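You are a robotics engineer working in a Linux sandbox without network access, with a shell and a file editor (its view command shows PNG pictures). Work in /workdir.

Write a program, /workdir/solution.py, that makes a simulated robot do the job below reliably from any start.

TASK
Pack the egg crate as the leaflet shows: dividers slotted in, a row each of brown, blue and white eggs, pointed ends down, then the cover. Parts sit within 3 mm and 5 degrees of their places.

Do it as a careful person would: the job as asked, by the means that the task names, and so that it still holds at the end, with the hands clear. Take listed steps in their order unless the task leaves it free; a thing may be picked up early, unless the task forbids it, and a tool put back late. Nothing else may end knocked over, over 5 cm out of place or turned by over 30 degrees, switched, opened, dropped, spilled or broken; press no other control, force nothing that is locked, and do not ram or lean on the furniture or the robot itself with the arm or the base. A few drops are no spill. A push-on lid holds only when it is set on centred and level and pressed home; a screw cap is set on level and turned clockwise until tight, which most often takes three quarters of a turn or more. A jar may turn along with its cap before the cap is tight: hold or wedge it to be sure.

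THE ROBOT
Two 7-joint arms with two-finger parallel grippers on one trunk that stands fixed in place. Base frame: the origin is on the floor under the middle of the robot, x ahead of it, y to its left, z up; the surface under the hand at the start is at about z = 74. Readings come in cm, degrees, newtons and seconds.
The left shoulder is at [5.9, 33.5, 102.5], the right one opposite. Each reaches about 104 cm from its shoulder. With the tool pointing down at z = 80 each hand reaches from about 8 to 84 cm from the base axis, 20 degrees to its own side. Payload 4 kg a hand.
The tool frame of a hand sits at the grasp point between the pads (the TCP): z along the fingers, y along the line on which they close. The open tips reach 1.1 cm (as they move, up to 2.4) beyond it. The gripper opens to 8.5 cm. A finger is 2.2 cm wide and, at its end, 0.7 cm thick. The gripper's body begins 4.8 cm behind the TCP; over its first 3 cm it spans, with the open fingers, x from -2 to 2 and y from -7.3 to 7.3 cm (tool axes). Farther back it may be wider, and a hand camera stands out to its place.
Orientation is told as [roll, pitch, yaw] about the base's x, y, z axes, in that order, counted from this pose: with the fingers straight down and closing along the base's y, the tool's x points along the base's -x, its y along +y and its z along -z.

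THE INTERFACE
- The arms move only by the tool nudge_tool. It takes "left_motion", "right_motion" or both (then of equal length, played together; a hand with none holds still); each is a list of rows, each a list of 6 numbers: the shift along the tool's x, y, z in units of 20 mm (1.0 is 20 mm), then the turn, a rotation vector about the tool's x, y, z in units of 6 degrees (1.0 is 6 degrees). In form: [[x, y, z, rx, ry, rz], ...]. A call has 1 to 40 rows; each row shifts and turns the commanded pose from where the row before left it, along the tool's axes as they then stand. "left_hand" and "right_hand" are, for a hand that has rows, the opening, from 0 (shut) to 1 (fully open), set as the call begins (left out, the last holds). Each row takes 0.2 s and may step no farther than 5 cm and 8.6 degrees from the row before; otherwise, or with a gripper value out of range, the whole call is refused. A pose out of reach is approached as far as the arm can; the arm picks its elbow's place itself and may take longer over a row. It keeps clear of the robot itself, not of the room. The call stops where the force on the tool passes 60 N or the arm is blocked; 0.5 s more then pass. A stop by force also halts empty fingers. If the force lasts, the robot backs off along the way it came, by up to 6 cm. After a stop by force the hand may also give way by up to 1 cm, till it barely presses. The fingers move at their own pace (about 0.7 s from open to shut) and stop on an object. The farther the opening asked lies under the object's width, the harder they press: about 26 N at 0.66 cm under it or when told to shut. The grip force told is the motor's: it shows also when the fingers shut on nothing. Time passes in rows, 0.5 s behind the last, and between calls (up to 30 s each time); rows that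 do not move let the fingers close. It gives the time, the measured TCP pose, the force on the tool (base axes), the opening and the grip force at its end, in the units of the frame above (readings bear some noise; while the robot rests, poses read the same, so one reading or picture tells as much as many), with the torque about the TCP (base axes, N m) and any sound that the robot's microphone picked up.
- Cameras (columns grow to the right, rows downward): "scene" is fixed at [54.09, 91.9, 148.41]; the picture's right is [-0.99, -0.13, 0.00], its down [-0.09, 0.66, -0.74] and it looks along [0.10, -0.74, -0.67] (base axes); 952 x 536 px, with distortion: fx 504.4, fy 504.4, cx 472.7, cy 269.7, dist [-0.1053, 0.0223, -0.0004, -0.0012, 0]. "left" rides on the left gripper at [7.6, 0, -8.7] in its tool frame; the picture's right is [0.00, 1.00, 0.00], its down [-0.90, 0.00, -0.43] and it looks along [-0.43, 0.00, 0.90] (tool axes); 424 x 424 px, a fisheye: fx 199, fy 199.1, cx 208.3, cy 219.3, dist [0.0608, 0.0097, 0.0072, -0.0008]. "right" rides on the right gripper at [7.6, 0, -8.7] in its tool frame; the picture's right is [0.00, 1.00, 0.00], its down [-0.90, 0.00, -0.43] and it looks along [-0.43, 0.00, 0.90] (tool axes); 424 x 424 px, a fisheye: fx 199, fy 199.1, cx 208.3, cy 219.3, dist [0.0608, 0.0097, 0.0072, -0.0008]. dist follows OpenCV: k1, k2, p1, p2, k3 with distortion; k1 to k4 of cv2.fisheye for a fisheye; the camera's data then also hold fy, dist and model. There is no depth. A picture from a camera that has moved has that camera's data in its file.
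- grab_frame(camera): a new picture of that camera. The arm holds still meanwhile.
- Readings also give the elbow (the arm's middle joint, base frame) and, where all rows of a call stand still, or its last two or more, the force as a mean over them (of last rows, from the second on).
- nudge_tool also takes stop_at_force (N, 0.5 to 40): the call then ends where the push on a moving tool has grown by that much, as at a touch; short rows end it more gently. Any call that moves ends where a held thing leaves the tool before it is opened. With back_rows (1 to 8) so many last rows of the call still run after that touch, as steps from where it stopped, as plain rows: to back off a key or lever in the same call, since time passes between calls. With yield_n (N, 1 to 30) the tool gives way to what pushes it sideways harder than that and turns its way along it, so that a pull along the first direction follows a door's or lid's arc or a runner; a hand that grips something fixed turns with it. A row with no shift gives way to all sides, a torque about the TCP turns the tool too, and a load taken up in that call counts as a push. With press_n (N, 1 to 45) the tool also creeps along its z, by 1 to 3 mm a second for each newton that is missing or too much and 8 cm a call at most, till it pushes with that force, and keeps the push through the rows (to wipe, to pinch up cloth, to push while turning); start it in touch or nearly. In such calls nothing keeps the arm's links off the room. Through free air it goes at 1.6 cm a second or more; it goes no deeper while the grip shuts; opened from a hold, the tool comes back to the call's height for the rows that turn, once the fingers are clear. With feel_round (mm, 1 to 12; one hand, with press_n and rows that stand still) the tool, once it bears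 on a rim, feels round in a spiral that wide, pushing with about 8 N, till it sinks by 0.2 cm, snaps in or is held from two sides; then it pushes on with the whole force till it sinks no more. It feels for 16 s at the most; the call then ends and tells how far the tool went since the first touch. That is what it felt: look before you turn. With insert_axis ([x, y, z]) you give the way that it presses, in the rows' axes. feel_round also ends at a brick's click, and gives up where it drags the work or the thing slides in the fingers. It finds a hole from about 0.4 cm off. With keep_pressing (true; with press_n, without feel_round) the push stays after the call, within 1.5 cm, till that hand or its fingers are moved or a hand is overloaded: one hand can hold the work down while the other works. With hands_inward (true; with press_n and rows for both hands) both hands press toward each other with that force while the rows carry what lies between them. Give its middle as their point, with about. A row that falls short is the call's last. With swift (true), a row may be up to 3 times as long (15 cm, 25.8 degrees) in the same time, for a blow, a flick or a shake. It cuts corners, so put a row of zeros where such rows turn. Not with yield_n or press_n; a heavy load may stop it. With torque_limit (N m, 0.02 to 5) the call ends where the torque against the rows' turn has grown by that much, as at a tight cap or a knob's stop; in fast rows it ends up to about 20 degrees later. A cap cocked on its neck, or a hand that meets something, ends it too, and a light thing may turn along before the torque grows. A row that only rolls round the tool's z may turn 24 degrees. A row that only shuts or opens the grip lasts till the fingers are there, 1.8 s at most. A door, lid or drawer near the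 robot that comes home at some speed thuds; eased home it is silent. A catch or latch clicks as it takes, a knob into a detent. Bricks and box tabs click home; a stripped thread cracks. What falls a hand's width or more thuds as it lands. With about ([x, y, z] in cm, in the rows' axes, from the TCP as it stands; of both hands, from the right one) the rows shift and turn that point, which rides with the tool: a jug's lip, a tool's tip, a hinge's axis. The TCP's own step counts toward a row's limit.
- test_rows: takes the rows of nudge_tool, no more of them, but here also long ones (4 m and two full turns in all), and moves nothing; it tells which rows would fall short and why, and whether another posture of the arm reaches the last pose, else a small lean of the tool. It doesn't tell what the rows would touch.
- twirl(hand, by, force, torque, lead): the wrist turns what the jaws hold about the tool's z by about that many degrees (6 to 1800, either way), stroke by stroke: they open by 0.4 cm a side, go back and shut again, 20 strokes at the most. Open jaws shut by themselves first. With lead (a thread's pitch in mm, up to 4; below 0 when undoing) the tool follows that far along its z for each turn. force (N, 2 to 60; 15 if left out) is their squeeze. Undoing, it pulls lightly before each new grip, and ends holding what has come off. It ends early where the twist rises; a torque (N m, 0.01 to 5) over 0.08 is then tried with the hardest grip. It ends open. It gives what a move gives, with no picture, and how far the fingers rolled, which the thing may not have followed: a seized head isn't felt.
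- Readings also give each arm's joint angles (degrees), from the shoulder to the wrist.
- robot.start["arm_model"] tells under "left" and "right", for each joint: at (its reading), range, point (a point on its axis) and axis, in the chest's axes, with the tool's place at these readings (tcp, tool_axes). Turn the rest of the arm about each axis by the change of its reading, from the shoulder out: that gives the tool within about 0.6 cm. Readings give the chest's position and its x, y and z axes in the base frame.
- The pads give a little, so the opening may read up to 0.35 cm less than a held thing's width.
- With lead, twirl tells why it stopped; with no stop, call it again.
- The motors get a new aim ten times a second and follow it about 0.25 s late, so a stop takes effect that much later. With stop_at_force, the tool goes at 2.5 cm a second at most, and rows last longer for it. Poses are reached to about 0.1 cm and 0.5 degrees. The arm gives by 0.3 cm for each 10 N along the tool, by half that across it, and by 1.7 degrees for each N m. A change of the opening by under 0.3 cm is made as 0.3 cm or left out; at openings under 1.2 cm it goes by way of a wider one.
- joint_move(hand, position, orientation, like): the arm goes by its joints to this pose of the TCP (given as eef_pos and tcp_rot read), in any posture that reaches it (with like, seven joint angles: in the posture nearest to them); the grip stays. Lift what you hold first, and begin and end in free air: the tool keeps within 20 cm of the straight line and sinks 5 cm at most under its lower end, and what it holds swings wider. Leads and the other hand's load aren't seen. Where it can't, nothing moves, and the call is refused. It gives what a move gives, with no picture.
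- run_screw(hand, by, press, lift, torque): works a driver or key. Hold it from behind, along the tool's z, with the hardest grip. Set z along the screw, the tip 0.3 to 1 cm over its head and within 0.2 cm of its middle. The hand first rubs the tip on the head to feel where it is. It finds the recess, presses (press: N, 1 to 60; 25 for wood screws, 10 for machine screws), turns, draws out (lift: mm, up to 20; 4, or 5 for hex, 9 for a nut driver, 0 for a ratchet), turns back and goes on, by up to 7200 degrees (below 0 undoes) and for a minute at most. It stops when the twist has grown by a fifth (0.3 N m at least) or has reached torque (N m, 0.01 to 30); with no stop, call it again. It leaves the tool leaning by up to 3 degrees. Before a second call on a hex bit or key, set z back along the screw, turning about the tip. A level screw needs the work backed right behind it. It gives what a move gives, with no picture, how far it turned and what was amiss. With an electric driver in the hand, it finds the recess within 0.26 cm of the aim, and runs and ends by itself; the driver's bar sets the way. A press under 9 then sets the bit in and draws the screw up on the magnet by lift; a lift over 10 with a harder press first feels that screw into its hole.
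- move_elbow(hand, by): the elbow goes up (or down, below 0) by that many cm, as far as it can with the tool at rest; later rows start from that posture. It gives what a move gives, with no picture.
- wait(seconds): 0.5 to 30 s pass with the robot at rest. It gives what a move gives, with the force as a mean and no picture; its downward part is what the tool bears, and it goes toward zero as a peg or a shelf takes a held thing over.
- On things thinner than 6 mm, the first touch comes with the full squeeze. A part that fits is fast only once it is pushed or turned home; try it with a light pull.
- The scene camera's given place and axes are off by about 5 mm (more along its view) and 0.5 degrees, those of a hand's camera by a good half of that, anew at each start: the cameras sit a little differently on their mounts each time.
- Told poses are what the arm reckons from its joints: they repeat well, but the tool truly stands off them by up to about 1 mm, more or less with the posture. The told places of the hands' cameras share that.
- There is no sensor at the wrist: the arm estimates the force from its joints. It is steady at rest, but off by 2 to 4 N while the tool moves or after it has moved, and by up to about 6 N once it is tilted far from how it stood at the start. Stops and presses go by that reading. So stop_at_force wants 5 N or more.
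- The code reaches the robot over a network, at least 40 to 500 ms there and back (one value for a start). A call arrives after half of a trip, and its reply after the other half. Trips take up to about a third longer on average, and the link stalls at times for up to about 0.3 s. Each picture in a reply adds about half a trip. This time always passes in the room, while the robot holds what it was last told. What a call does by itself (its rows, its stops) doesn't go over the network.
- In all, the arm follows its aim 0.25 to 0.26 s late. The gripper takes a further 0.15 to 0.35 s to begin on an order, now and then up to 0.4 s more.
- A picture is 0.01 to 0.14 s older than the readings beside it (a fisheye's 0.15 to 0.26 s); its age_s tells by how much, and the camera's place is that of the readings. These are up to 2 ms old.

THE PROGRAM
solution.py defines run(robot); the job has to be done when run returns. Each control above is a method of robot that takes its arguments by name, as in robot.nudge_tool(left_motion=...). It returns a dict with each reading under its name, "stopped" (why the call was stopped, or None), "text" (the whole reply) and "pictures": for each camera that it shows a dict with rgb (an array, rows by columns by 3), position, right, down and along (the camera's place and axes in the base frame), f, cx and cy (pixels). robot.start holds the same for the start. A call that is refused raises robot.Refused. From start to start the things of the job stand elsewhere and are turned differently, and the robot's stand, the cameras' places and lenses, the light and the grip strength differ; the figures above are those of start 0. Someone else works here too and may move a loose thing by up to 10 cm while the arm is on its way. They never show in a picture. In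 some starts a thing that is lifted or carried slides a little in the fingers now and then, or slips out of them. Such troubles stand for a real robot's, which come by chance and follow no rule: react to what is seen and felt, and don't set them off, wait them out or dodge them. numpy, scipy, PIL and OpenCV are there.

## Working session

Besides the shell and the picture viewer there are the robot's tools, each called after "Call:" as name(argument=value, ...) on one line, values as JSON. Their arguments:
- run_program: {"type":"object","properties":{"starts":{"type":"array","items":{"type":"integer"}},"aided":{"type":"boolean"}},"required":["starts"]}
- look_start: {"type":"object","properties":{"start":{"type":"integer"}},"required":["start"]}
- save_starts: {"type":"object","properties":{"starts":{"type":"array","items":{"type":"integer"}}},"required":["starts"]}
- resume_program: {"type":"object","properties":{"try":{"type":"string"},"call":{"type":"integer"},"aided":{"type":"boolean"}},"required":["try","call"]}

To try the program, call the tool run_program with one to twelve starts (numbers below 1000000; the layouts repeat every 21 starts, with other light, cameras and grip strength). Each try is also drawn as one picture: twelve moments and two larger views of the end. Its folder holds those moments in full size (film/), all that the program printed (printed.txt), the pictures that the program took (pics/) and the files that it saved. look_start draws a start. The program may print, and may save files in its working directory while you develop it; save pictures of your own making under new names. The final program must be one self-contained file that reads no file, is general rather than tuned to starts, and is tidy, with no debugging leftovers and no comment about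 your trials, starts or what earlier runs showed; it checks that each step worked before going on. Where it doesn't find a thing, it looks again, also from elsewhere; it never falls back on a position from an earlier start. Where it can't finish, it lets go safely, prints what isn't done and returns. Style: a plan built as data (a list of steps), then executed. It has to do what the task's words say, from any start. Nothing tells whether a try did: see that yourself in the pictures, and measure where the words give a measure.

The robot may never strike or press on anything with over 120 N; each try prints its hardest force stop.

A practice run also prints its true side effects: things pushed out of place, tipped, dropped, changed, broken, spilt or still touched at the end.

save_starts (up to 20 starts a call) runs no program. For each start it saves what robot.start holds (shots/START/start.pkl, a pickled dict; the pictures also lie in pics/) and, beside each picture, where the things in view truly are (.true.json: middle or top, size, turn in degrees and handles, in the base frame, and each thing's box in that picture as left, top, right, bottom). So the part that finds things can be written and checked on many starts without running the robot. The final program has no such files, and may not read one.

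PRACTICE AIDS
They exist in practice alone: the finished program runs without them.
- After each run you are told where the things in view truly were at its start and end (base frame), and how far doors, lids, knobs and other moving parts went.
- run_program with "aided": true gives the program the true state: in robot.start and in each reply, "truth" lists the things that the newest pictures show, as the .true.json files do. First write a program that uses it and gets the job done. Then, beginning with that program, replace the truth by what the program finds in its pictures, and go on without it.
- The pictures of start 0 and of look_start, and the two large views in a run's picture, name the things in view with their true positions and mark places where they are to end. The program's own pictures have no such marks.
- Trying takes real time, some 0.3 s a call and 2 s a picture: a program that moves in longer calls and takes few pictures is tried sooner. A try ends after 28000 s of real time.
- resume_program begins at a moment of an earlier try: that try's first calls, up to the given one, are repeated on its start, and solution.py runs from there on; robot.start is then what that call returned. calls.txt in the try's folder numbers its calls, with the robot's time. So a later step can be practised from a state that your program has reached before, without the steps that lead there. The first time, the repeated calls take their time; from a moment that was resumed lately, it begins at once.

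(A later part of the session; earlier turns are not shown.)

Call:
run_program(starts=[7,8,16], aided=true)

```text
start 7: the program ran to its end; ended at 120 s after 70 calls; force stops 0; side effects: none; picture: runs/023_start7/film.png
truly, at the start (base frame, cm): egg crate middle [71.7, 14.3, 75.7], turned -98.0 degrees; long divider middle [48.6, 38.2, 75.7], turned -104.0 degrees; long divider middle [51.9, 37.4, 75.7], turned -104.0 degrees; short divider middle [47.9, 5.2, 75.7], turned -82.0 degrees; short divider middle [51.3, 5.6, 75.7], turned -82.0 degrees; short divider middle [54.7, 6.1, 75.7], turned -82.0 degrees; white egg middle [68.3, -28.2, 77.4], turned -93.0 degrees; white egg middle [62.9, -8.7, 77.4], turned -93.0 degrees; white egg middle [75.0, -22.1, 77.4], turned -93.0 degrees; white egg middle [69.0, -15.4, 77.4], turned -93.0 degrees; blue egg middle [62.2, -21.5, 77.4], turned -93.0 degrees; blue egg middle [74.7, -28.5, 77.4], turned -93.0 degrees; blue egg middle [69.3, -9.0, 77.4], turned -93.0 degrees; blue egg middle [75.3, -15.7, 77.4], turned -93.0 degrees; brown egg middle [68.6, -21.8, 77.4], turned -93.0 degrees; brown egg middle [62.6, -15.1, 77.4], turned -93.0 degrees
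truly, at the end (base frame, cm): egg crate middle [72.2, 9.2, 75.7], turned -98.0 degrees; long divider middle [48.6, 38.2, 75.7], turned -104.0 degrees; long divider middle [51.9, 37.4, 75.7], turned -104.0 degrees; short divider middle [47.9, 5.2, 75.7], turned -82.0 degrees; short divider middle [51.3, 5.6, 75.7], turned -82.0 degrees; short divider middle [54.7, 6.1, 75.7], turned -82.0 degrees; white egg middle [68.3, -28.2, 77.4], turned -93.0 degrees; white egg middle [62.9, -8.7, 77.4], turned -93.0 degrees; white egg middle [75.0, -22.1, 77.4], turned -93.0 degrees; white egg middle [69.0, -15.4, 77.4], turned -93.0 degrees; blue egg middle [62.2, -21.5, 77.4], turned -93.0 degrees; blue egg middle [74.7, -28.5, 77.4], turned -93.0 degrees; blue egg middle [69.3, -9.0, 77.4], turned -93.0 degrees; blue egg middle [75.3, -15.7, 77.4], turned -93.0 degrees; brown egg middle [68.6, -21.8, 77.4], turned -93.0 degrees; brown egg middle [62.6, -15.1, 77.4], turned -93.0 degrees

start 8: the program ran to its end; ended at 108 s after 57 calls; force stops 0; side effects: none; picture: runs/023_start8/film.png
truly, at the start (base frame, cm): egg crate middle [70.9, 12.6, 75.7], turned -83.0 degrees; long divider middle [47.8, 37.0, 75.7], turned -94.0 degrees; long divider middle [51.2, 36.7, 75.7], turned -94.0 degrees; short divider middle [47.7, 0.4, 75.7], turned -99.0 degrees; short divider middle [51.0, -0.2, 75.7], turned -99.0 degrees; short divider middle [54.4, -0.7, 75.7], turned -99.0 degrees; white egg middle [69.8, -28.8, 77.4], turned -90.0 degrees; white egg middle [63.3, -9.6, 77.4], turned -90.0 degrees; white egg middle [76.2, -22.3, 77.4], turned -90.0 degrees; white egg middle [69.7, -16.0, 77.4], turned -90.0 degrees; blue egg middle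 [63.4, -22.4, 77.4], turned -90.0 degrees; blue egg middle [76.2, -28.7, 77.4], turned -90.0 degrees; blue egg middle [69.7, -9.6, 77.4], turned -90.0 degrees; blue egg middle [76.1, -15.9, 77.4], turned -90.0 degrees; brown egg middle [69.8, -22.4, 77.4], turned -90.0 degrees; brown egg middle [63.3, -16.0, 77.4], turned -90.0 degrees
truly, at the end (base frame, cm): egg crate middle [70.9, 12.6, 75.7], turned -83.0 degrees; long divider middle [47.8, 37.0, 75.7], turned -94.0 degrees; long divider middle [51.2, 36.7, 75.7], turned -94.0 degrees; short divider middle [47.7, 0.4, 75.7], turned -99.0 degrees; short divider middle [51.0, -0.2, 75.7], turned -99.0 degrees; short divider middle [54.4, -0.7, 75.7], turned -99.0 degrees; white egg middle [69.8, -28.8, 77.4], turned -90.0 degrees; white egg middle [63.3, -9.6, 77.4], turned -90.0 degrees; white egg middle [76.2, -22.3, 77.4], turned -90.0 degrees; white egg middle [69.7, -16.0, 77.4], turned -90.0 degrees; blue egg middle [63.4, -22.4, 77.4], turned -90.0 degrees; blue egg middle [76.2, -28.7, 77.4], turned -90.0 degrees; blue egg middle [69.7, -9.6, 77.4], turned -90.0 degrees; blue egg middle [76.1, -15.9, 77.4], turned -90.0 degrees; brown egg middle [69.8, -22.4, 77.4], turned -90.0 degrees; brown egg middle [63.3, -16.0, 77.4], turned -90.0 degrees

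start 16: the program ran to its end; ended at 121 s after 58 calls; force stops 0; side effects: none; picture: runs/023_start16/film.png
truly, at the start (base frame, cm): egg crate middle [69.5, 16.5, 75.7], turned -88.0 degrees; long divider middle [45.4, 33.2, 75.7], turned -90.0 degrees; long divider middle [48.8, 33.2, 75.7], turned -90.0 degrees; short divider middle [46.1, -2.2, 75.7], turned -96.0 degrees; short divider middle [49.5, -2.5, 75.7], turned -96.0 degrees; short divider middle [52.9, -2.9, 75.7], turned -96.0 degrees; white egg middle [68.5, -26.3, 77.4], turned -105.0 degrees; white egg middle [67.1, -6.1, 77.4], turned -105.0 degrees; white egg middle [76.3, -21.7, 77.4], turned -105.0 degrees; white egg middle [71.7, -13.9, 77.4], turned -105.0 degrees; blue egg middle [63.9, -18.5, 77.4], turned -105.0 degrees; blue egg middle [74.7, -27.9, 77.4], turned -105.0 degrees; blue egg middle [73.3, -7.8, 77.4], turned -105.0 degrees; blue egg middle [77.9, -15.6, 77.4], turned -105.0 degrees; brown egg middle [70.1, -20.1, 77.4], turned -105.0 degrees; brown egg middle [65.5, -12.3, 77.4], turned -105.0 degrees
truly, at the end (base frame, cm): egg crate middle [69.5, 16.5, 75.7], turned -88.0 degrees; long divider middle [45.4, 33.2, 75.7], turned -90.0 degrees; long divider middle [48.8, 33.2, 75.7], turned -90.0 degrees; short divider middle [46.1, -2.2, 75.7], turned -96.0 degrees; short divider middle [49.5, -2.5, 75.7], turned -96.0 degrees; short divider middle [52.9, -2.9, 75.7], turned -96.0 degrees; white egg middle [68.5, -26.3, 77.4], turned -105.0 degrees; white egg middle [67.1, -6.1, 77.4], turned -105.0 degrees; white egg middle [76.3, -21.7, 77.4], turned -105.0 degrees; white egg middle [71.7, -13.9, 77.4], turned -105.0 degrees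; blue egg middle [63.9, -18.5, 77.4], turned -105.0 degrees; blue egg middle [74.7, -27.9, 77.4], turned -105.0 degrees; blue egg middle [73.3, -7.8, 77.4], turned -105.0 degrees; blue egg middle [77.9, -15.6, 77.4], turned -105.0 degrees; brown egg middle [70.1, -20.1, 77.4], turned -105.0 degrees; brown egg middle [65.5, -12.3, 77.4], turned -105.0 degrees
```

```bash
cd /workdir; ls dev runs; wc -l dev/p*.py; cat dev/build.py
```

```text
dev:
base.py
build.py
cal1.py
debug.py
dims.py
dims2.py
dims3.py
drops.py
ed.py
ev.sh
g1.py
geo.py
h_fall.py
h_slide.py
mk.py
mock.py
mont.py
moved.py
orth.py
ov.py
p1_vision.py
p2_arm.py
p3_job.py
p3_old.py
pal.py
replay.py
rp.py
sab.py
slips.py
sum.py
t1.py
t10.py
t2.py
t3.py
t4.py
t5.py
t6.py
t7.py
t8.py
t9.py
tilts.py
tr.py
u1.py
u2.py
u3.py
u4.py
u5.py
util.py
x_drag.py
x_drops.py
x_far.py
x_low.py
x_sab.py
x_steps.py

runs:
003_start0
004_start0
005_start0
005_start11
005_start14
005_start16
005_start23
005_start3
006_start0
007_start0
008_start0
009_start1
009_start11
009_start14
009_start16
009_start2
009_start3
010_start1
011_start11
011_start16
011_start2
011_start4
011_start5
011_start6
011_start7
011_start8
012_start11
012_start16
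012_start2
012_start4
012_start5
012_start6
013_start11
013_start16
013_start2
013_start4
013_start5
013_start6
013_start7
013_start8
014_start0
014_start1
014_start10
014_start12
014_start2
014_start3
014_start5
014_start6
014_start8
014_start9
015_start11
015_start12
015_start2
015_start4
015_start5
015_start7
016_start0
016_start1
016_start3
016_start6
017_start0
017_start10
017_start3
017_start6
017_start8
017_start9
018_start13
018_start15
018_start17
018_start18
018_start19
018_start20
019_start105
019_start106
019_start108
019_start111
019_start113
019_start114
019_start115
019_start118
019_start119
019_start121
019_start122
019_start125
020_start0
020_start17
020_start3
020_start9
021_start0
021_start17
021_start3
021_start9
022_start0
022_start9
023_start16
023_start7
023_start8
   813 dev/p1_vision.py
   163 dev/p2_arm.py
   807 dev/p3_job.py
   473 dev/p3_old.py
    41 dev/pal.py
  2297 total
import sys,re
s=''.join(open('/workdir/dev/'+f).read() for f in('p1_vision.py','p2_arm.py','p3_job.py'))
if 'final' in sys.argv:
    s=''.join(l for l in s.splitlines(True) if '# DEBUG' not in l)
else: s+=open('/workdir/dev/debug.py').read()
open('/workdir/solution.py','w').write(s)
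compile(s,'solution.py','exec');print(len(s.splitlines()),'lines')
```

```bash
cd /workdir; cat dev/p1_vision.py
```

```text
"""Pack the egg crate: long dividers, short dividers, three rows of eggs, cover.

Lengths are in cm and angles in degrees. Every part is described by a small
solid model, which is fitted to the pictures of the hand cameras.
"""
import contextlib
import functools
import itertools
from collections import Counter, namedtuple

import cv2
import numpy as np
from scipy.spatial.transform import Rotation

UP = np.array([0.0, 0.0, 1.0])
TABLE_Z = 74.0


# ----------------------------------------------------------------- geometry

def turn(vector):
    """Rotation matrix of a rotation vector given in degrees."""
    return Rotation.from_rotvec(np.radians(vector)).as_matrix()


def turn_of(matrix):
    return np.degrees(Rotation.from_matrix(matrix).as_rotvec())


def unit(v):
    return v / (np.linalg.norm(v, axis=-1, keepdims=True) + 1e-12)


def wrap(angle, period=360.0):
    return (angle + period / 2) % period - period / 2


def heading(v):
    return np.degrees(np.arctan2(v[1], v[0]))


def angle_between(a, b):
    return np.degrees(np.arccos(np.clip(unit(a) @ unit(b), -1, 1)))


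class Pose:
    """A place and an orientation; called with points, it carries them into its parent frame."""

    def __init__(self, p=(0, 0, 0), R=None):
        self.p = np.array(p, float)
        self.R = np.eye(3) if R is None else R

    def __call__(self, points):
        return np.asarray(points, float) @ self.R.T + self.p

    def __matmul__(self, other):
        R = self.R @ other.R
        return Pose(self(other.p), 1.5 * R - 0.5 * R @ R.T @ R)

    def inverse(self):
        return Pose(-self.R.T @ self.p, self.R.T)

    def shifted(self, by):
        return Pose(self.p + by, self.R)

    def stepped(self, step):
        """Shifted and turned along and about its own axes."""
        return self @ Pose(step[:3], turn(step[3:6]))

    @property
    def yaw(self):
        return heading(self.R[:, 0])

    @property
    def tilt(self):
        return angle_between(self.R[:, 2], UP)


def flat_pose(p, yaw):
    return Pose(p, turn([0, 0, yaw]))


def distance(a, b):
    return np.linalg.norm(a.p - b.p)


# ------------------------------------------------------------------- models

TABLE, PALE, PALE_SIDE, DARK, DARK_SIDE, RACK, RACK_SIDE, TRAY, TRAY_SIDE, \
    BOARD, BOARD_SIDE, HAND, HAND_SIDE, HOLE, BROWN, BLUE, WHITE, ANY_EGG = range(18)
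EGG_COLOURS = {"brown": BROWN, "blue": BLUE, "white": WHITE}

# Usual colour of each surface once the table has been balanced to PALETTE[TABLE].
PALETTE = np.array([
    (102, 128, 106), (209, 185, 143), (107, 89, 61), (131, 95, 71), (67, 48, 35), (178, 149, 107),
    (84, 62, 35), (74, 58, 45), (50, 40, 30), (129, 104, 74), (75, 60, 38), (50, 50, 52),
    (40, 40, 42), (115, 92, 60), (160, 110, 73), (136, 169, 174), (209, 186, 176)], np.float32)


def tone(colour):
    """Hue and brightness of a colour, each in units of its usual spread on one surface."""
    r, g, b = np.moveaxis(np.log(np.maximum(colour, 0) + 6), -1, 0)
    return np.stack([(r - g) / 0.07, (b - g) / 0.08, g / 0.27], -1)


def colour_step(a, b):
    """The direction in colour that best tells b from a, whatever their shading."""
    spread = 0.06 * (np.outer(a, a) + np.outer(b, b)) + 200 * np.eye(3)
    return unit(np.linalg.solve(spread, b - a))


STEPS = np.array([[colour_step(a, b) for b in PALETTE] for a in PALETTE])

PITCH = 5.6
FLOOR_Z = 1.6
RIM_Z = 3.4
HOLE_RADIUS = 1.48
DIVIDER_HEIGHT = 1.8
EGG_RADIUS, EGG_BLUNT, EGG_POINTED = 2.15, 2.5, 3.2
EGG_SEAT_Z = 3.8
EGG_PIVOT = (0, 0, -1.23)
TRAY_PITCH = 6.4
RACK_PITCH = 3.4
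RACK_SEAT_Z = 1.7
LEDGE_Z = 2.4


def grid(pitch):
    return [((i - 1.5) * pitch, (j - 1) * pitch) for j in range(3) for i in range(4)]


def mirrored(boxes, axes):
    """Boxes (surface, x range, y range, z range) together with their mirror images."""
    for axis in axes:
        boxes = boxes + [b[:axis + 1] + ((-b[axis + 1][1], -b[axis + 1][0]),) + b[axis + 2:]
                         for b in boxes if b[axis + 1][0] != -b[axis + 1][1]]
    return boxes


def between_gaps(half_length, gaps, width):
    ends = [-half_length] + [g + s * width / 2 for g in gaps for s in (-1, 1)] + [half_length]
    return list(zip(ends[::2], ends[1::2]))


class Boxes:
    """A solid made of boxes, possibly with round holes in an upper face."""

    def __init__(self, boxes, holes=(), spacing=0.45):
        self.surface = np.array([b[0] for b in boxes])
        self.low, self.high = np.array([b[1:] for b in boxes], float).transpose(2, 0, 1)
        self.holes = np.array(holes, float).reshape(-1, 3)
        self.bound = np.linalg.norm(np.maximum(-self.low, self.high), axis=1).max()
        points, tangents = [], []
        for low, high in zip(self.low, self.high):
            for axis, sides in itertools.product(range(3), itertools.product((0, 1), repeat=2)):
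                count = max(1, int(round((high[axis] - low[axis]) / spacing)))
                share = np.insert(np.tile(sides, (count, 1)).astype(float), axis,
                                  (np.arange(count) + 0.5) / count, axis=1)
                points.append(low + share * (high - low))
                tangents.append(np.tile(np.eye(3)[axis], (count, 1)))
        points, tangents = np.vstack(points), np.vstack(tangents)
        around = np.array(list(itertools.product((-0.004, 0.004), repeat=3)))
        probes = (points[:, None] + around)[:, :, None]
        filled = ((probes > self.low) & (probes < self.high)).all(3).any(2).sum(1)
        self.points, self.tangents = points[filled == 2], tangents[filled == 2]
        spines = [np.where(high - low == max(high - low), (low, high), (low + high) / 2)
                  for low, high in zip(self.low, self.high)]
        self.core = np.vstack([np.linspace(a, b, int(np.linalg.norm(b - a) / 1.3) + 3)[1:-1]
                               for a, b in spines])
        self.surfaces = np.union1d(self.surface, self.surface + 1)

    def cast(self, origin, rays):
        """Distance and surface of the first hit of each ray."""
        inverse = 1 / np.where(abs(rays) < 1e-9, 1e-9, rays)[:, None]
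        origin = np.reshape(origin, (-1, 1, 3))
        a, b = (self.low - origin) * inverse, (self.high - origin) * inverse
        enter = np.minimum(a, b)
        near = enter.max(2)
        near[(near > np.maximum(a, b).min(2)) | (near < 0)] = np.inf
        index, box = np.arange(len(rays)), near.argmin(1)
        return near[index, box], self.surface[box] + (enter[index, box].argmax(1) != 2)

    def distance(self, points):
        beyond = np.maximum(self.low - points[:, None], points[:, None] - self.high)
        gaps = (np.linalg.norm(np.maximum(beyond, 0), axis=2) + np.minimum(beyond.max(2), 0)).min(1)
        for hole in self.holes:
            within = HOLE_RADIUS - np.linalg.norm((points - hole)[:, :2], axis=1)
            gaps = np.where(points[:, 2] > hole[2], gaps, np.maximum(gaps, within))
        return gaps

    def outline(self, eye):
        """Edge points, their tangents and the surface inside each (-1: to be found by casting)."""
        a = np.linspace(0, 2 * np.pi, 20, endpoint=False)
        spokes = np.stack([np.cos(a), np.sin(a), 0 * a], 1)
        rims = (self.holes[:, None] + HOLE_RADIUS * spokes).reshape(-1, 3)
        along = np.tile(np.cross(UP, spokes), (len(self.holes), 1))
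        return (np.vstack([self.points, rims]), np.vstack([self.tangents, along]),
                np.r_[np.full(len(self.points), -1), np.full(len(rims), HOLE)])


class Ovoid:
    """An egg with its widest ring at the origin and its blunt end up."""

    def __init__(self, surface):
        self.surface, self.bound = surface, EGG_POINTED
        latitude, longitude = np.meshgrid(np.radians(np.arange(-87.5, 90, 5)),
                                          np.radians(np.arange(0, 360, 6)))
        ball = np.stack([np.cos(latitude) * np.cos(longitude), np.cos(latitude) * np.sin(longitude),
                         np.sin(latitude)], -1).reshape(-1, 3)
        radii = np.where(ball[:, 2:] > 0, self.radii(1), self.radii(-1))
        self.points, self.normals = ball * radii, unit(ball / radii)
        self.core, self.surfaces = 1.6 * np.vstack([np.eye(3), -np.eye(3), np.zeros(3)]), [surface]

    @staticmethod
    def radii(side):
        return np.array([EGG_RADIUS, EGG_RADIUS, EGG_BLUNT if side > 0 else EGG_POINTED])

    def cast(self, origin, rays):
        best = np.full(len(rays), np.inf)
        for side in (1, -1):
            o, d = origin / self.radii(side), rays / self.radii(side)
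            a, b, c = (d * d).sum(-1), (o * d).sum(-1), (o * o).sum(-1) - 1
            near = (-b - np.sqrt(np.maximum(b * b - a * c, 0))) / a
            hit = (b * b > a * c) & (near > 0) & (side * (o[..., 2] + near * d[:, 2]) >= 0)
            best = np.where(hit, np.minimum(best, near), best)
        return best, np.full(len(rays), self.surface)

    def distance(self, points):
        radii = np.where(points[:, 2:] > 0, self.radii(1), self.radii(-1))
        return (np.linalg.norm(points / radii, axis=1) - 1) * EGG_RADIUS

    def outline(self, eye):
        sight = unit(-eye)
        u = unit(np.cross(sight, [0.8, 0.6, 0.1]))
        a = np.linspace(0, 2 * np.pi, 64, endpoint=False)[:, None]
        spokes = np.cos(a) * u + np.sin(a) * np.cross(sight, u)
        rays = self.points - eye
        index = ((rays / (rays @ sight)[:, None]) @ spokes.T).argmax(0)
        tangents = unit(np.cross(self.normals[index], rays[index]))
        return self.points[index], tangents, np.full(len(index), self.surface)


def crate_shape(inner=(11.2, 8.4), slot=0.6, deep=0.52, wall=0.9, outer=(12.85, 10.05),
                ledge=LEDGE_Z, rim=RIM_Z):
    x, y = inner
    height = (FLOOR_Z, rim)
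    boxes = [(PALE, (-outer[0], outer[0]), (-outer[1], outer[1]), (0, FLOOR_Z)),
             (PALE, (x + deep, x + wall), (-y - wall, y + wall), height),
             (PALE, (-x - deep, x + deep), (y + deep, y + wall), height),
             (PALE, (x + wall, outer[0]), (-outer[1], outer[1]), (FLOOR_Z, ledge)),
             (PALE, (-x - wall, x + wall), (y + wall, outer[1]), (FLOOR_Z, ledge))]
    boxes += [(PALE, (x, x + deep), span, height)
              for span in between_gaps(y + deep, (-PITCH / 2, PITCH / 2), slot)[1:]]
    boxes += [(PALE, span, (y, y + deep), height)
              for span in between_gaps(x, (-PITCH, 0, PITCH), slot)[2:]]
    return Boxes(mirrored(boxes, (0, 1)), [xy + (FLOOR_Z,) for xy in grid(PITCH)])


def divider_shape(half_length, notches, side, notch=0.6, half=0.2):
    """A divider about its middle; side is +1 with the notches above and -1 with them below."""
    edge = side * DIVIDER_HEIGHT / 2
    boxes = [(DARK, (-half_length, half_length), (-half, half), tuple(sorted((0, -edge))))]
    boxes += [(DARK, span, (-half, half), tuple(sorted((0, edge))))
              for span in between_gaps(half_length, notches, notch)]
    return Boxes(boxes, spacing=0.3)


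def rack_seats(count):
    return [(i - (count - 1) / 2) * RACK_PITCH for i in range(count)]


def rack_shape(count, post=(6.25, 7.5), margin=1.55, base=0.7, top=1.6, slot=0.66):
    half = rack_seats(count)[-1] + margin
    boxes = [(BOARD, (-post[1], post[1]), (-half, half), (0, base))]
    boxes += [(RACK, post, span, (base, top)) for span in between_gaps(half, rack_seats(count), slot)]
    return Boxes(mirrored(boxes, (0,)))


def tray_shape(half=(12.8, 9.6), top=1.6):
    return Boxes([(TRAY, (-half[0], half[0]), (-half[1], half[1]), (0, top))],
                 [xy + (top,) for xy in grid(TRAY_PITCH)], spacing=0.8)


def cover_shape(outer=(12.85, 10.05), wall=0.6, skirt=4.6, top=5.05, slat=(1.7, 3.9), edge=7.85,
                batten=(3.45, 5.0), batten_y=3.9, batten_z=5.85, bar=(5.55, 0.85), bar_z=(6.3, 7.5)):
    x, y = outer
    boxes = [(PALE, (x - wall, x), (-y, y), (0, skirt)),
             (PALE, (wall - x, x - wall), (y - wall, y), (0, skirt)),
             (PALE, (-x, x), slat, (skirt, top)),
             (PALE, (-x, x), (edge, y), (skirt, top)),
             (DARK, batten, (-batten_y, batten_y), (top, batten_z)),
             (DARK, batten, (-0.6, 0.6), (batten_z, bar_z[0])),
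             (DARK, (-bar[0], bar[0]), (-bar[1], bar[1]), bar_z)]
    return Boxes(mirrored(boxes, (0, 1)))


def tip_reach(opening):
    """How far the fingertips reach beyond the TCP."""
    return np.sqrt(5.715 ** 2 - (opening / 2 - 0.7) ** 2) - 3.37


def pad_shape(opening):
    tip, y = tip_reach(opening) - 0.09, opening / 2
    return Boxes(mirrored([(HAND, (-1.0, 1.0), (y, y + 0.7), (tip - 3.4, tip))], (1,)), spacing=0.15)


def hand_shape(opening, spacing=50.0):
    """Fingers, palm and camera."""
    tip, y = tip_reach(opening), opening / 2
    return Boxes(mirrored([(HAND, (-1.1, 1.1), (y, y + 0.7), (tip - 3.7, tip)),
                           (HAND, (-1.0, 1.0), (y + 0.3, y + 1.25), (tip - 4, tip - 0.9)),
                           (HAND, (-1.5, 1.6), (y - 0.1, y + 3.5), (-8, tip - 3.1)),
                           (HAND, (-2.0, 2.1), (max(0.1, y - 1.4), 7.3), (-8, tip - 5.0)),
                           (HAND, (-2.0, 2.3), (-7.3, 7.3), (-12, -4.6)),
                           (HAND, (-6.0, -2.0), (-2.5, 2.5), (-13, -8)),
                           (HAND, (5.5, 10.0), (-2.5, 2.5), (-14, -9.9))], (1,)), spacing=spacing)


@functools.lru_cache
def hand_points(opening):
    return hand_shape(opening, spacing=0.3).points


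DIVIDERS = ("long", "short")
NOTCHES = {"long": ((-PITCH, 0, PITCH), 1), "short": ((-PITCH / 2, PITCH / 2), -1)}
RACKS = {"long rack": ("long", 2), "short rack": ("short", 3)}
SHAPES = {
    "crate": crate_shape(),
    "long": divider_shape(11.65, *NOTCHES["long"]),
    "short": divider_shape(8.85, *NOTCHES["short"]),
    **{rack: rack_shape(count) for rack, (_, count) in RACKS.items()},
    "tray": tray_shape(),
    "cover": cover_shape(),
    **{colour: Ovoid(surface) for colour, surface in EGG_COLOURS.items()},
}


class Thing:
    """A part or a holder.

    on is the holder or the arm that carries it, and home its first holder and its seat there.
    A part is astray while it is in no proper place, and lost while its pose is not known.
    """

    def __init__(self, kind, pose, on=None, shape=None):
        self.kind, self.pose, self.on, self.shape = kind, pose, on, shape or SHAPES[kind]
        self.home = (on, on.pose.inverse() @ pose if on else pose)
        self.astray = self.lost = False


def cast(things, origin, rays):
    """Distance and surface of the first hit of each ray; a miss counts as the table."""
    depth, surface = np.full(len(rays), np.inf), np.full(len(rays), TABLE)
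    for thing in things:
        local = rays @ thing.pose.R
        start = np.broadcast_to(thing.pose.inverse()(origin), local.shape)
        near = np.flatnonzero((np.cross(start, local) ** 2).sum(1) < thing.shape.bound ** 2)
        if len(near):
            d, s = thing.shape.cast(start[near], local[near])
            closer = d < depth[near]
            depth[near[closer]], surface[near[closer]] = d[closer], s[closer]
< truncated lines 362-529 >
...roject(points)))[..., 0].mean(1)
        note("   on edge %.1f" % (top - max(left, right)))  # DEBUG
        return top - max(left, right) > 2.5

    def edges(self, thing, scene, margin=1.8):
        """The clear edges of a thing: own points, directions across them and colour steps.

        An egg's outline has no colour step, as the shade round it varies too much.
        """
        points, tangents, within = thing.shape.outline(thing.pose.inverse()(self.eye.p))
        world = thing.pose(points)
        pixels = self.project(world)
        keep = self.inside(pixels)
        points, tangents, within, world, pixels = (
            a[keep] for a in (points, tangents, within, world, pixels))
        along = unit(self.project(world + 0.01 * tangents @ thing.pose.R.T) - pixels)
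        across = along[:, ::-1] * (-1, 1)
        offsets = np.array([-margin, -0.25, 0.25, margin])[:, None, None]
        rays = self.rays(pixels + offsets * across).reshape(-1, 3)
        solids = [t for t in scene if t is not thing] + [thing] * isinstance(thing.shape, Boxes)
        solids += [self.hand] * (thing is not self.pads)
        depth, surface = (a.reshape(4, -1) for a in cast(solids, self.eye.p, rays))
        distance = np.linalg.norm(world - self.eye.p, axis=1)
        seen = depth[1:3].min(0) > distance - 0.25
        if thing is not self.pads:
            seen &= ~np.isin(surface, (HAND, HAND_SIDE)).any(0)
        if isinstance(thing.shape, Ovoid):
            return points[seen], across[seen], np.zeros((seen.sum(), 3))
        if thing.kind in DIVIDERS and thing.pose.tilt > 30:
            own = (cast([thing], self.eye.p, rays)[0] < np.inf).reshape(4, -1)
            seen &= own[1] != own[2]
            return points[seen], across[seen], np.zeros((seen.sum(), 3))
        seen &= (within >= 0) | (depth[1:3].min(0) < distance + 0.25)
        seen &= (surface[0] == surface[1]) & (surface[2] == surface[3])
        seen &= (within != HOLE) | ((surface == PALE).all(0) & (depth.min(0) > distance - 0.8))
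        before, after = np.where(within >= 0, within, surface[1]), surface[2]
        seen &= (before != after) & (np.minimum(before, after) != HAND)
        return points[seen], across[seen], STEPS[before, after][seen]

    def find_edges(self, world, across, steps, reach):
        """Where each edge lies in the picture, looking reach pixels to either side."""
        pixels = self.project(world)
        if not len(pixels):
            return pixels, np.zeros(0, bool)
        offsets = np.arange(-reach - 1.5, reach + 1.6, 0.5)
        line = pixels[:, None] + offsets[:, None] * across[:, None]
        aside = 0.8 * (across[:, ::-1] * (1, -1))[:, None]
        colours = (self.colours(line - aside) + self.colours(line) + self.colours(line + aside)) / 3
        change = (colours[:, 4:] - colours[:, :-4]) / 2
        slope = np.where(steps.any(1)[:, None], (change * steps[:, None]).sum(2),
                         0.6 * np.linalg.norm(change, axis=2))
        offsets = offsets[2:-2]
        peak = (slope[:, 1:-1] >= slope[:, :-2]) & (slope[:, 1:-1] >= slope[:, 2:])
        merit = peak * slope[:, 1:-1] / (1 + (offsets[1:-1] / reach) ** 2)
        index, k = np.arange(len(pixels)), merit.argmax(1) + 1
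        a, b, c = (slope[index, k + d] for d in (-1, 0, 1))
        found = offsets[k] + 0.25 * np.clip((a - c) / np.minimum(a - 2 * b + c, -1e-6), -2, 2)
        return pixels + found[:, None] * across, merit.max(1) > 2.5


def solve(residuals, so_far, prior, scale):
    """A robust least-squares step for unknowns that have come so far and have a prior spread."""
    step, stiffness = np.zeros(len(so_far)), np.diag(1 / np.square(prior))
    start = residuals(step)
    slopes = np.stack([(residuals(0.01 * e) - start) / 0.01 for e in np.eye(len(step))], 1)
    for _ in range(10):
        weighted = slopes.T / (1 + ((start + slopes @ step) / scale) ** 2)
        step = -np.linalg.solve(weighted @ slopes + stiffness, weighted @ start + stiffness @ so_far)
    return step, start + slopes @ step


class Fit:
    """How well a model agrees with the pictures: edges expected, the share found and how closely."""

    def __init__(self, expected, misses, slack):
        self.expected = expected
        self.share = (abs(misses) < slack).sum() / max(expected, 1)
        self.closeness = (1 / (1 + (misses / 0.4) ** 2)).sum() / (expected + 10)

    def good(self, share, expected=15):
        return self.share >= share and self.expected >= expected


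ON_TABLE = (0, 1, 5)


def fit(group, views, scene, free=ON_TABLE, reaches=(6, 3, 2), spread=3.0, pivot=(0, 0, 0)):
    """Move the things of the group as one, in the first one's free axes, onto their edges."""
    spread, so_far = np.broadcast_to(spread, len(free)), np.zeros(len(free))
    scene = [t for t in scene if t not in group] + list(group)

    def motion(step):
        full = np.zeros(6)
        full[list(free)] = step
        frame = group[0].pose @ Pose(pivot)
        return frame.stepped(full) @ frame.inverse()

    for reach in reaches:
        matches, expected = [], 0
        for view, thing in itertools.product(views, group):
            points, across, steps = view.edges(thing, scene)
            found, clear = view.find_edges(thing.pose(points), across, steps, reach)
            matches.append((view, thing.pose(points)[clear], across[clear], found[clear]))
            expected += len(points)

        def residuals(step):
            move = motion(step)
            return np.concatenate([((view.project(move(world)) - found) * across).sum(1)
                                   for view, world, across, found in matches])

        step, left = solve(residuals, so_far, spread, reach / 4)
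        so_far += step
        move = motion(step)
        for thing in group:
            thing.pose = move @ thing.pose
    return Fit(expected, left, views[0].camera.slack)


def probes(group, view):
    """Points in sight on each upper surface of a group, and on the table round it."""
    cell, centre = 0.25, group[0].pose.p
    span = np.arange(-group[0].shape.bound - 4, group[0].shape.bound + 4, cell)
    points = np.stack(np.meshgrid(span, span, [20.0]), -1).reshape(-1, 3) + centre
    depth, surface = cast(group, points, np.tile(-UP, (len(points), 1)))
    points[:, 2] = np.maximum(points[:, 2] - depth, view.camera.table_z)
    if group[0].kind == "crate":
        holes = group[0].pose(group[0].shape.holes)
        near = np.linalg.norm(points[:, None] - holes, axis=2).min(1) < HOLE_RADIUS
        surface[near & (surface == PALE)] = HOLE
    found = []
    for kind in np.unique(surface):
        mask = (surface == kind).reshape(len(span), -1).astype(np.uint8)
        inset = cv2.distanceTransform(mask, cv2.DIST_L2, 3).ravel() * cell
        index = np.flatnonzero((inset >= min(0.7, inset.max() * 0.6)) & (inset < 2.0))
        chosen = points[np.random.default_rng(0).permutation(index)[:150]]
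        sight = chosen - view.eye.p
        clear = cast(group, view.eye.p, unit(sight))[0] > np.linalg.norm(sight, axis=1) - 0.3
        if clear.sum() > 5:
            found.append((kind, chosen[clear][:80]))
    return found


def search(group, view, radius, turns, any_egg=False, count=3):
    """The likeliest places of a group on the table, as scores and motions from where it is now."""
    cell, centre = 0.5, group[0].pose.p
    marks = probes(group, view)
    inner = int(radius / cell)
    rim = int(max(np.linalg.norm((p - centre)[:, :2], axis=1).max() for _, p in marks) / cell) + 2
    span = np.arange(-inner - rim, inner + rim + 1) * cell
    plane = np.stack(np.meshgrid(span, span, [0.0], indexing="ij"), -1)[:, :, 0] + centre * (1, 1, 0)
    scores = np.zeros((len(turns), 2 * inner + 1, 2 * inner + 1))
    for surface, points in marks:
        surface = ANY_EGG if any_egg and surface in EGG_COLOURS.values() else surface
        heights = np.round(points[:, 2] * 2) / 2
        maps = {z: view.likeness(plane + z * UP, surface) for z in set(heights)}
        for score, angle in zip(scores, turns):
            cells = np.round((points - centre) @ turn(angle * UP).T / cell).astype(int) + rim
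            for (i, j, _), z in zip(cells, heights):
                score += maps[z][i:i + len(score), j:j + len(score)] / (len(points) * len(marks))
    places = []
    for _ in range(count):
        k, i, j = np.unravel_index(scores.argmax(), scores.shape)
        shift = np.array([i - inner, j - inner, 0]) * cell
        places.append((scores[k, i, j], flat_pose(centre + shift, turns[k]) @ Pose(-centre)))
        scores[max(k - 2, 0):k + 3, max(i - 3, 0):i + 4, max(j - 3, 0):j + 4] = 0
    return places


def least_gap(points, things):
    """How near points come to the table or to any of the things; below 0 within them."""
    gaps = [points[:, 2].min() - TABLE_Z]
    for thing in things:
        near = points[np.linalg.norm(points - thing.pose.p, axis=1) < thing.shape.bound + 1]
        if len(near):
            gaps.append(thing.shape.distance(thing.pose.inverse()(near)).min())
    return min(gaps)


def seek(part, views, scene, radius, spread):
    """Lay a part on what the scene leaves unexplained, by a shrinking random search round its pose."""
    rng = np.random.default_rng(0)
    traces = [view.traces(part.shape, scene) for view in views]
    core = rng.permutation(part.shape.core)[:60]
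    level = flat_pose(part.pose.p * (1, 1, 0) + (TABLE_Z + 3) * UP, part.pose.yaw)
    spread, trials = np.array([radius / 2, radius / 2, 2.5, *spread]), np.zeros((1, 6))
    fine = np.minimum(spread, (4, 4, 4, 90, 20, 20))
    for count, scatter, blur in ((40000, spread, 3.0), (8000, 0.3 * fine, 3.0), (8000, 0.2 * fine, 2.2),
                                 (8000, 0.12 * fine, 1.5), (8000, 0.07 * fine, 1.0), (8000, 0.04 * fine, 0.7)):
        trials = np.vstack([trials, rng.choice(trials, count) + rng.normal(size=(count, 6)) * scatter])
        axes = level.R @ Rotation.from_euler("xyz", trials[:, 3:], degrees=True).as_matrix()
        points = level(trials[:, :3])[:, None] + core @ axes.transpose(0, 2, 1)
        heights = points[..., 2].min(1) - TABLE_Z
        scores = -0.1 * (np.maximum(-heights, 0) + np.maximum(heights - 7, 0))
        scores -= 0.2 * np.maximum(abs(points[..., 0].mean(1) - 65) - 25, 0)
        for view, trace in zip(views, traces):
            column, row = np.clip(view.project(points) / 2 + 0.5, 0, len(trace) - 1).astype(int).T
            scores += cv2.GaussianBlur(trace, (0, 0), blur)[row, column].mean(0) / len(views)
        best = np.argsort(-scores)[:count // 80]
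        part.pose, trials = Pose(level(trials[best[0], :3]), axes[best[0]]), trials[best]
    return scores.max()


def ways_to_lie(kind, pose):
    """Poses from which to fit a part that was found only roughly, and how far the fit may go."""
    if kind in EGG_COLOURS:
        leans = [(0, 0), (180, 0), *itertools.product((55, 115), range(0, 360, 72))]
        return ([flat_pose(pose.p, yaw).stepped([0, 0, 0, lean, 0, 0]) for lean, yaw in leans],
                (2, 2, 2, 40, 40, 0.1))
    if kind in DIVIDERS:
        along = pose.R[:, 0]
        across = unit(np.cross(UP, along))
        upright = Pose(pose.p, np.c_[along, across, np.cross(along, across)])
        return [upright.stepped([0, 0, 0, roll, 0, 0]) for roll in (0, 90, 55, -55)], (1, 1, 1, 1, 4, 4)
    return [pose], (2, 2, 2, 8, 8, 8)


def recognise(part, views, scene, radius):
    """Find a part that may lie in any way within some radius of its pose; tell whether it was found."""
    centre, tried = part.pose, []
    for _ in range(3):
        part.pose = centre
        evidence = seek(part, views, scene + tried, radius,
                        (8, 8, 12) if part.kind == "cover" else (90, 8, 25))
        tried.append(Thing(part.kind, part.pose))
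        starts, spread = ways_to_lie(part.kind, part.pose)
        if part.kind in DIVIDERS:
            starts.append(part.home[0].pose @ part.home[1])
        trials = []
        for part.pose in starts:
            result = fit([part], views, scene, range(6), (6, 4, 3, 2, 2), spread)
            gap = least_gap(part.pose(part.shape.points), scene)
            trials.append((result.closeness - 0.3 * min(abs(gap), 1), part.pose))
        score, part.pose = max(trials, key=lambda t: t[0])
        note("   recognise", part.kind, "evidence %.2f" % evidence, tried[-1].pose, "score %.2f" % score, part.pose, np.array([t[0] for t in trials]))  # DEBUG
        if score > (0.42 if part.kind in EGG_COLOURS else 0.27):
            if part.kind in DIVIDERS and part.pose.tilt > 30:
                lead = sum(view.notch_lead(part) for view in views)
                note("   notch lead %.1f" % lead)  # DEBUG
                part.pose = part.pose.stepped([0, 0, 0, 180 * (lead < 0), 0, 0])
            return True
    return False


def calibrate(camera, views, crate):
    """Learn a camera's errors and the table's height from views of the pads and the empty crate.

    The unknowns are the mount (6), the lens (3), the crate (4), the size of its holes, the
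    pads (3) and the arm's own small error in each view (3 each).
    """
    prior = np.array([1, 1, 1, 2, 2, 2, 0.7, 4, 4, 3, 3, 0.1, 3, 0.2] + [0.03] * 3 * (1 + len(views)))
    state, start = np.zeros(len(prior)), Pose([*crate.pose.p[:2], TABLE_Z], crate.pose.R)

    def apply(state):
        camera.error = state[:9]
        crate.pose = start.stepped(np.insert(state[9:13], 3, (0, 0)))
        for view in views:
            view.set_error(camera.error)
            view.pads.pose = view.tool @ Pose(state[14:17])

    def match(view, thing, reach):
        points, across, steps = view.edges(thing, [])
        found, clear = view.find_edges(thing.pose(points), across, steps, reach)
        spokes = np.zeros_like(points)
        if thing is crate:
            spokes = points[:, None] - crate.shape.holes
            spokes = spokes[np.arange(len(points)), np.linalg.norm(spokes, axis=2).argmin(1)]
            clear &= abs(np.linalg.norm(spokes, axis=1) - HOLE_RADIUS) < 1e-6
        return view, thing, points[clear], spokes[clear], across[clear], found[clear]

    def residuals(step):
        apply(state + step)
        swell, shifts = (state + step)[13], (state + step)[17:].reshape(-1, 3)
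        misses = []
        for view, thing, points, spokes, across, found in matches:
            world = thing.pose(points + swell * spokes) + shifts[views.index(view)] * (thing is crate)
            misses.append(((view.project(world) - found) * across).sum(1))
        return np.concatenate(misses)

    apply(state)
    for stage, reach in enumerate((8, 6, 4, 5, 3, 2, 2)):
        matches = [match(view, crate, reach) for view in views]
        matches += [match(view, view.pads, reach) for view in views if stage >= 3]
        state = state + solve(residuals, state, prior, reach / 5)[0]
        apply(state)
    camera.table_z, camera.slack = crate.pose.p[2], 0.9
```

```bash
cd /workdir; sed -n 360,531p dev/p1_vision.py
```

```text
            closer = d < depth[near]
            depth[near[closer]], surface[near[closer]] = d[closer], s[closer]
    return depth, surface


# ----------------------------------------------------------------- pictures

CAMERA_ON_TOOL = (7.65, 0, -8.65)


class Camera:
    """What has been learnt about a hand camera: errors of its mount and lens, and the table's look."""

    def __init__(self):
        self.hue, self.gain = None, np.ones(3)
        self.forget_errors()

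    def forget_errors(self):
        self.error, self.table_z, self.slack = np.zeros(9), TABLE_Z, 1.6


class View:
    """One picture of a hand camera, balanced on the colour of the table."""

    def __init__(self, picture, camera, tool, opening):
        self.picture, self.camera, self.tool = picture, camera, tool
        self.size = np.array(picture["rgb"].shape[1::-1])
        axes = np.array([picture["right"], picture["down"], picture["along"]]).T
        self.told = Pose(tool(CAMERA_ON_TOOL), Rotation.from_matrix(axes).as_matrix())
        self.set_error(camera.error)
        raw = cv2.GaussianBlur(picture["rgb"].astype(np.float32), (0, 0), 0.6)
        self.pads = Thing("pads", tool, shape=pad_shape(opening))
        self.hand = Thing("hand", tool, shape=hand_shape(opening))
        self.balance(raw)
        self.image = raw * camera.gain.astype(np.float32)
        clipped = np.clip((raw - 232) / 15, 0, 1)
        for c in (1, 0):
            lacking = np.maximum(1.08 * self.image[..., c + 1] - self.image[..., c], 0)
            self.image[..., c] += lacking * clipped[..., c]

    def balance(self, raw):
        """Set the camera's gain by the table, whose hue is the commonest in the first overview."""
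        pixels, camera = self.lattice(4), self.camera
        rays = self.rays(pixels)
        x, y, _ = (self.eye.p + rays * (TABLE_Z - self.eye.p[2]) / np.minimum(rays[:, 2:], -1e-3)).T
        ahead = (abs(x - 66) < 24) & (abs(y - 10) < 55) & (cast([self.hand], self.eye.p, rays)[0] == np.inf)
        column, row = pixels[ahead].astype(int).T
        colours = cv2.blur(raw, (5, 5))[row, column]
        hues = tone(colours)[:, :2]
        if camera.hue is None:
            some = hues[::len(hues) // 400 + 1]
            camera.hue = max(some, key=lambda hue: (abs(some - hue) < 0.5).all(1).sum())
        table = colours[(abs(hues - camera.hue) < 1.0).all(1)]
        if len(table) > 100:
            camera.gain = PALETTE[TABLE] / np.median(table, axis=0)

    def lattice(self, spacing):
        pixels = np.stack(np.meshgrid(*(np.arange(0.0, n, spacing) for n in self.size)), -1)
        return pixels[self.inside(pixels)]

    def set_error(self, error):
        picture = self.picture
        self.eye = self.told.stepped(error)
        self.focal = np.array([picture["f"], picture["fy"]]) * (1 + error[6] / 100)
        self.centre = np.array([picture["cx"], picture["cy"]]) + error[7:9]

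    def stretch(self, angle):
        k, a = self.picture["dist"], angle * angle
        return 1 + a * (k[0] + a * (k[1] + a * (k[2] + a * k[3])))

    def project(self, points):
        q = (points - self.eye.p) @ self.eye.R
        radius = np.hypot(q[..., 0], q[..., 1]) + 1e-12
        angle = np.minimum(np.arctan2(radius, q[..., 2]), 1.6)
        return q[..., :2] * (angle * self.stretch(angle) / radius)[..., None] * self.focal + self.centre

    def rays(self, pixels):
        q = (pixels - self.centre) / self.focal
        angle = radius = np.linalg.norm(q, axis=-1, keepdims=True)
        for _ in range(8):
            angle = radius / self.stretch(angle)
        return np.concatenate([unit(q) * np.sin(angle), np.cos(angle)], -1) @ self.eye.R.T

    def inside(self, pixels):
        return ((pixels > 4) & (pixels < self.size - 5)).all(-1) & (
            np.linalg.norm((pixels - self.centre) / self.focal, axis=-1) < 1.17)

    def colours(self, pixels):
        pixels = pixels.astype(np.float32)
        return cv2.remap(self.image, pixels[..., 0], pixels[..., 1], cv2.INTER_LINEAR,
                         borderMode=cv2.BORDER_REPLICATE)

    def likeness(self, points, surface):
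        """How much the picture looks like a surface at rows of points, from 0 to 1."""
        pixels = self.project(points)
        choices = list(EGG_COLOURS.values()) if surface == ANY_EGG else [surface]
        apart = ((tone(self.colours(pixels))[..., None, :] - tone(PALETTE[choices])) ** 2).sum(-1)
        return np.where(self.inside(pixels), 1 / (1 + (apart.min(-1) / 4) ** 2), 0.3)

    def patch(self, group, scene):
        """The tones of the picture where a group of things should be in sight."""
        pixels = self.lattice(4)
        rays = self.rays(pixels)
        depth = cast(group, self.eye.p, rays)[0]
        hit = np.flatnonzero(depth < np.inf)
        others = [t for t in scene if t not in group] + [self.hand]
        column, row = pixels[hit[depth[hit] < cast(others, self.eye.p, rays[hit])[0]]].astype(int).T
        return tone(self.image[row, column])

    def bare_share(self, group, scene):
        """The share of a group's area in the picture that shows the bare table instead."""
        wooden = [thing for thing in group if thing.kind not in EGG_COLOURS]
        apart = self.patch(wooden, scene + group)[:, :2] - tone(PALETTE[TABLE])[:2]
        return ((apart[:, 0] < 2.0) & (apart[:, 1] < 1.4)).mean() if len(apart) else 1.0

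    def traces(self, shape, scene):
        """For every second pixel, how much more it looks like a shape than like the known scene."""
        tones = tone(self.image[::2, ::2])
        pixels = 2.0 * np.indices(tones.shape[:2]).transpose(1, 2, 0)[..., ::-1]
        surface = cast(scene + [self.hand], self.eye.p, self.rays(pixels).reshape(-1, 3))[1]
        surface = surface.reshape(tones.shape[:2])
        alike = 1 / (1 + (((tones[:, :, None] - tone(PALETTE)) ** 2).sum(-1) / 5) ** 2)
        explained = np.zeros(surface.shape)
        for known in np.unique(surface):
            near = cv2.dilate((surface == known).astype(np.uint8), np.ones((3, 3)))
            explained = np.maximum(explained, near * alike[..., known])
        trace = np.maximum(alike[..., shape.surfaces].max(-1) - explained, 0) * self.inside(pixels)
        return trace - cv2.GaussianBlur(trace, (0, 0), 12)

    def egg_colour(self, egg, scene):
        """The colour of an egg, or None if none is seen at its place."""
        tones = self.patch([egg], scene)
        if len(tones) < 6:
            return None
        apart = {name: np.linalg.norm((np.median(tones, axis=0) - tone(PALETTE[surface])) * (1, 1, 0.7))
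                 for name, surface in EGG_COLOURS.items()}
        name = min(apart, key=apart.get)
        return name if apart[name] < 2.3 else None

    def far_end(self, divider, offsets):
        """Points on top of a divider, given from its end that is ahead of the hand."""
        end = np.sign(divider.pose.R[:, 0] @ self.tool.R[:, 0])
        corner = divider.shape.high.max(0) * (1, 0, 1)
        return divider.pose((corner + offsets) * (end, end, 1))

    def overhang(self, divider, beyond):
        """How far ahead of its expected place the far end of a divider is seen against a surface."""
        tip = self.far_end(divider, [[0, 0, 0], [1, 0, 0]])
        start, end = self.project(tip)
        scale = np.linalg.norm(end - start)
        found, clear = self.find_edges(tip[:1], unit(end - start)[None], STEPS[DARK, [beyond]], 1.3 * scale)
        return (found[0] - start) @ (end - start) / scale ** 2 if clear[0] else np.inf

    def notch_lead(self, divider):
        """How much more plainly a divider shows notches where they should be than on its other edge."""
        notches, side = NOTCHES[divider.kind]
        places = [[[[x + slip + beside, 0, z] for beside in (-0.6, 0, 0.6)] for slip in (-0.2, 0, 0.2)]
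                  for z in (0.55 * side, -0.55 * side) for x in notches]
        pixels = self.project(divider.pose(places))
        tones = tone(self.colours(pixels.reshape(-1, 3, 2))).reshape(pixels.shape[:3] + (3,))
        odd = np.linalg.norm(tones[:, :, ::2] - tones[:, :, 1:2], axis=3).min(2).max(1)
        rays = unit(divider.pose(places)[:, 1, 1] - self.eye.p)
        seen = self.inside(pixels).all((1, 2)) & (cast([self.hand], self.eye.p, rays)[0] == np.inf)
        here, there = odd.reshape(2, -1)[:, seen.reshape(2, -1).all(0)]
        return (here - there).sum()

    def on_edge(self, divider):
        """Whether the far end of a divider shows as a thin line against the table."""
        points = self.far_end(divider, [[[x, y, 0] for x in (-0.6, -0.45, -0.3)] for y in (-0.7, 0, 0.7)])
        left, top, right = tone(self.colours(self.project(points)))[..., 0].mean(1)
        note("   on edge %.1f" % (top - max(left, right)))  # DEBUG
        return top - max(left, right) > 2.5
```

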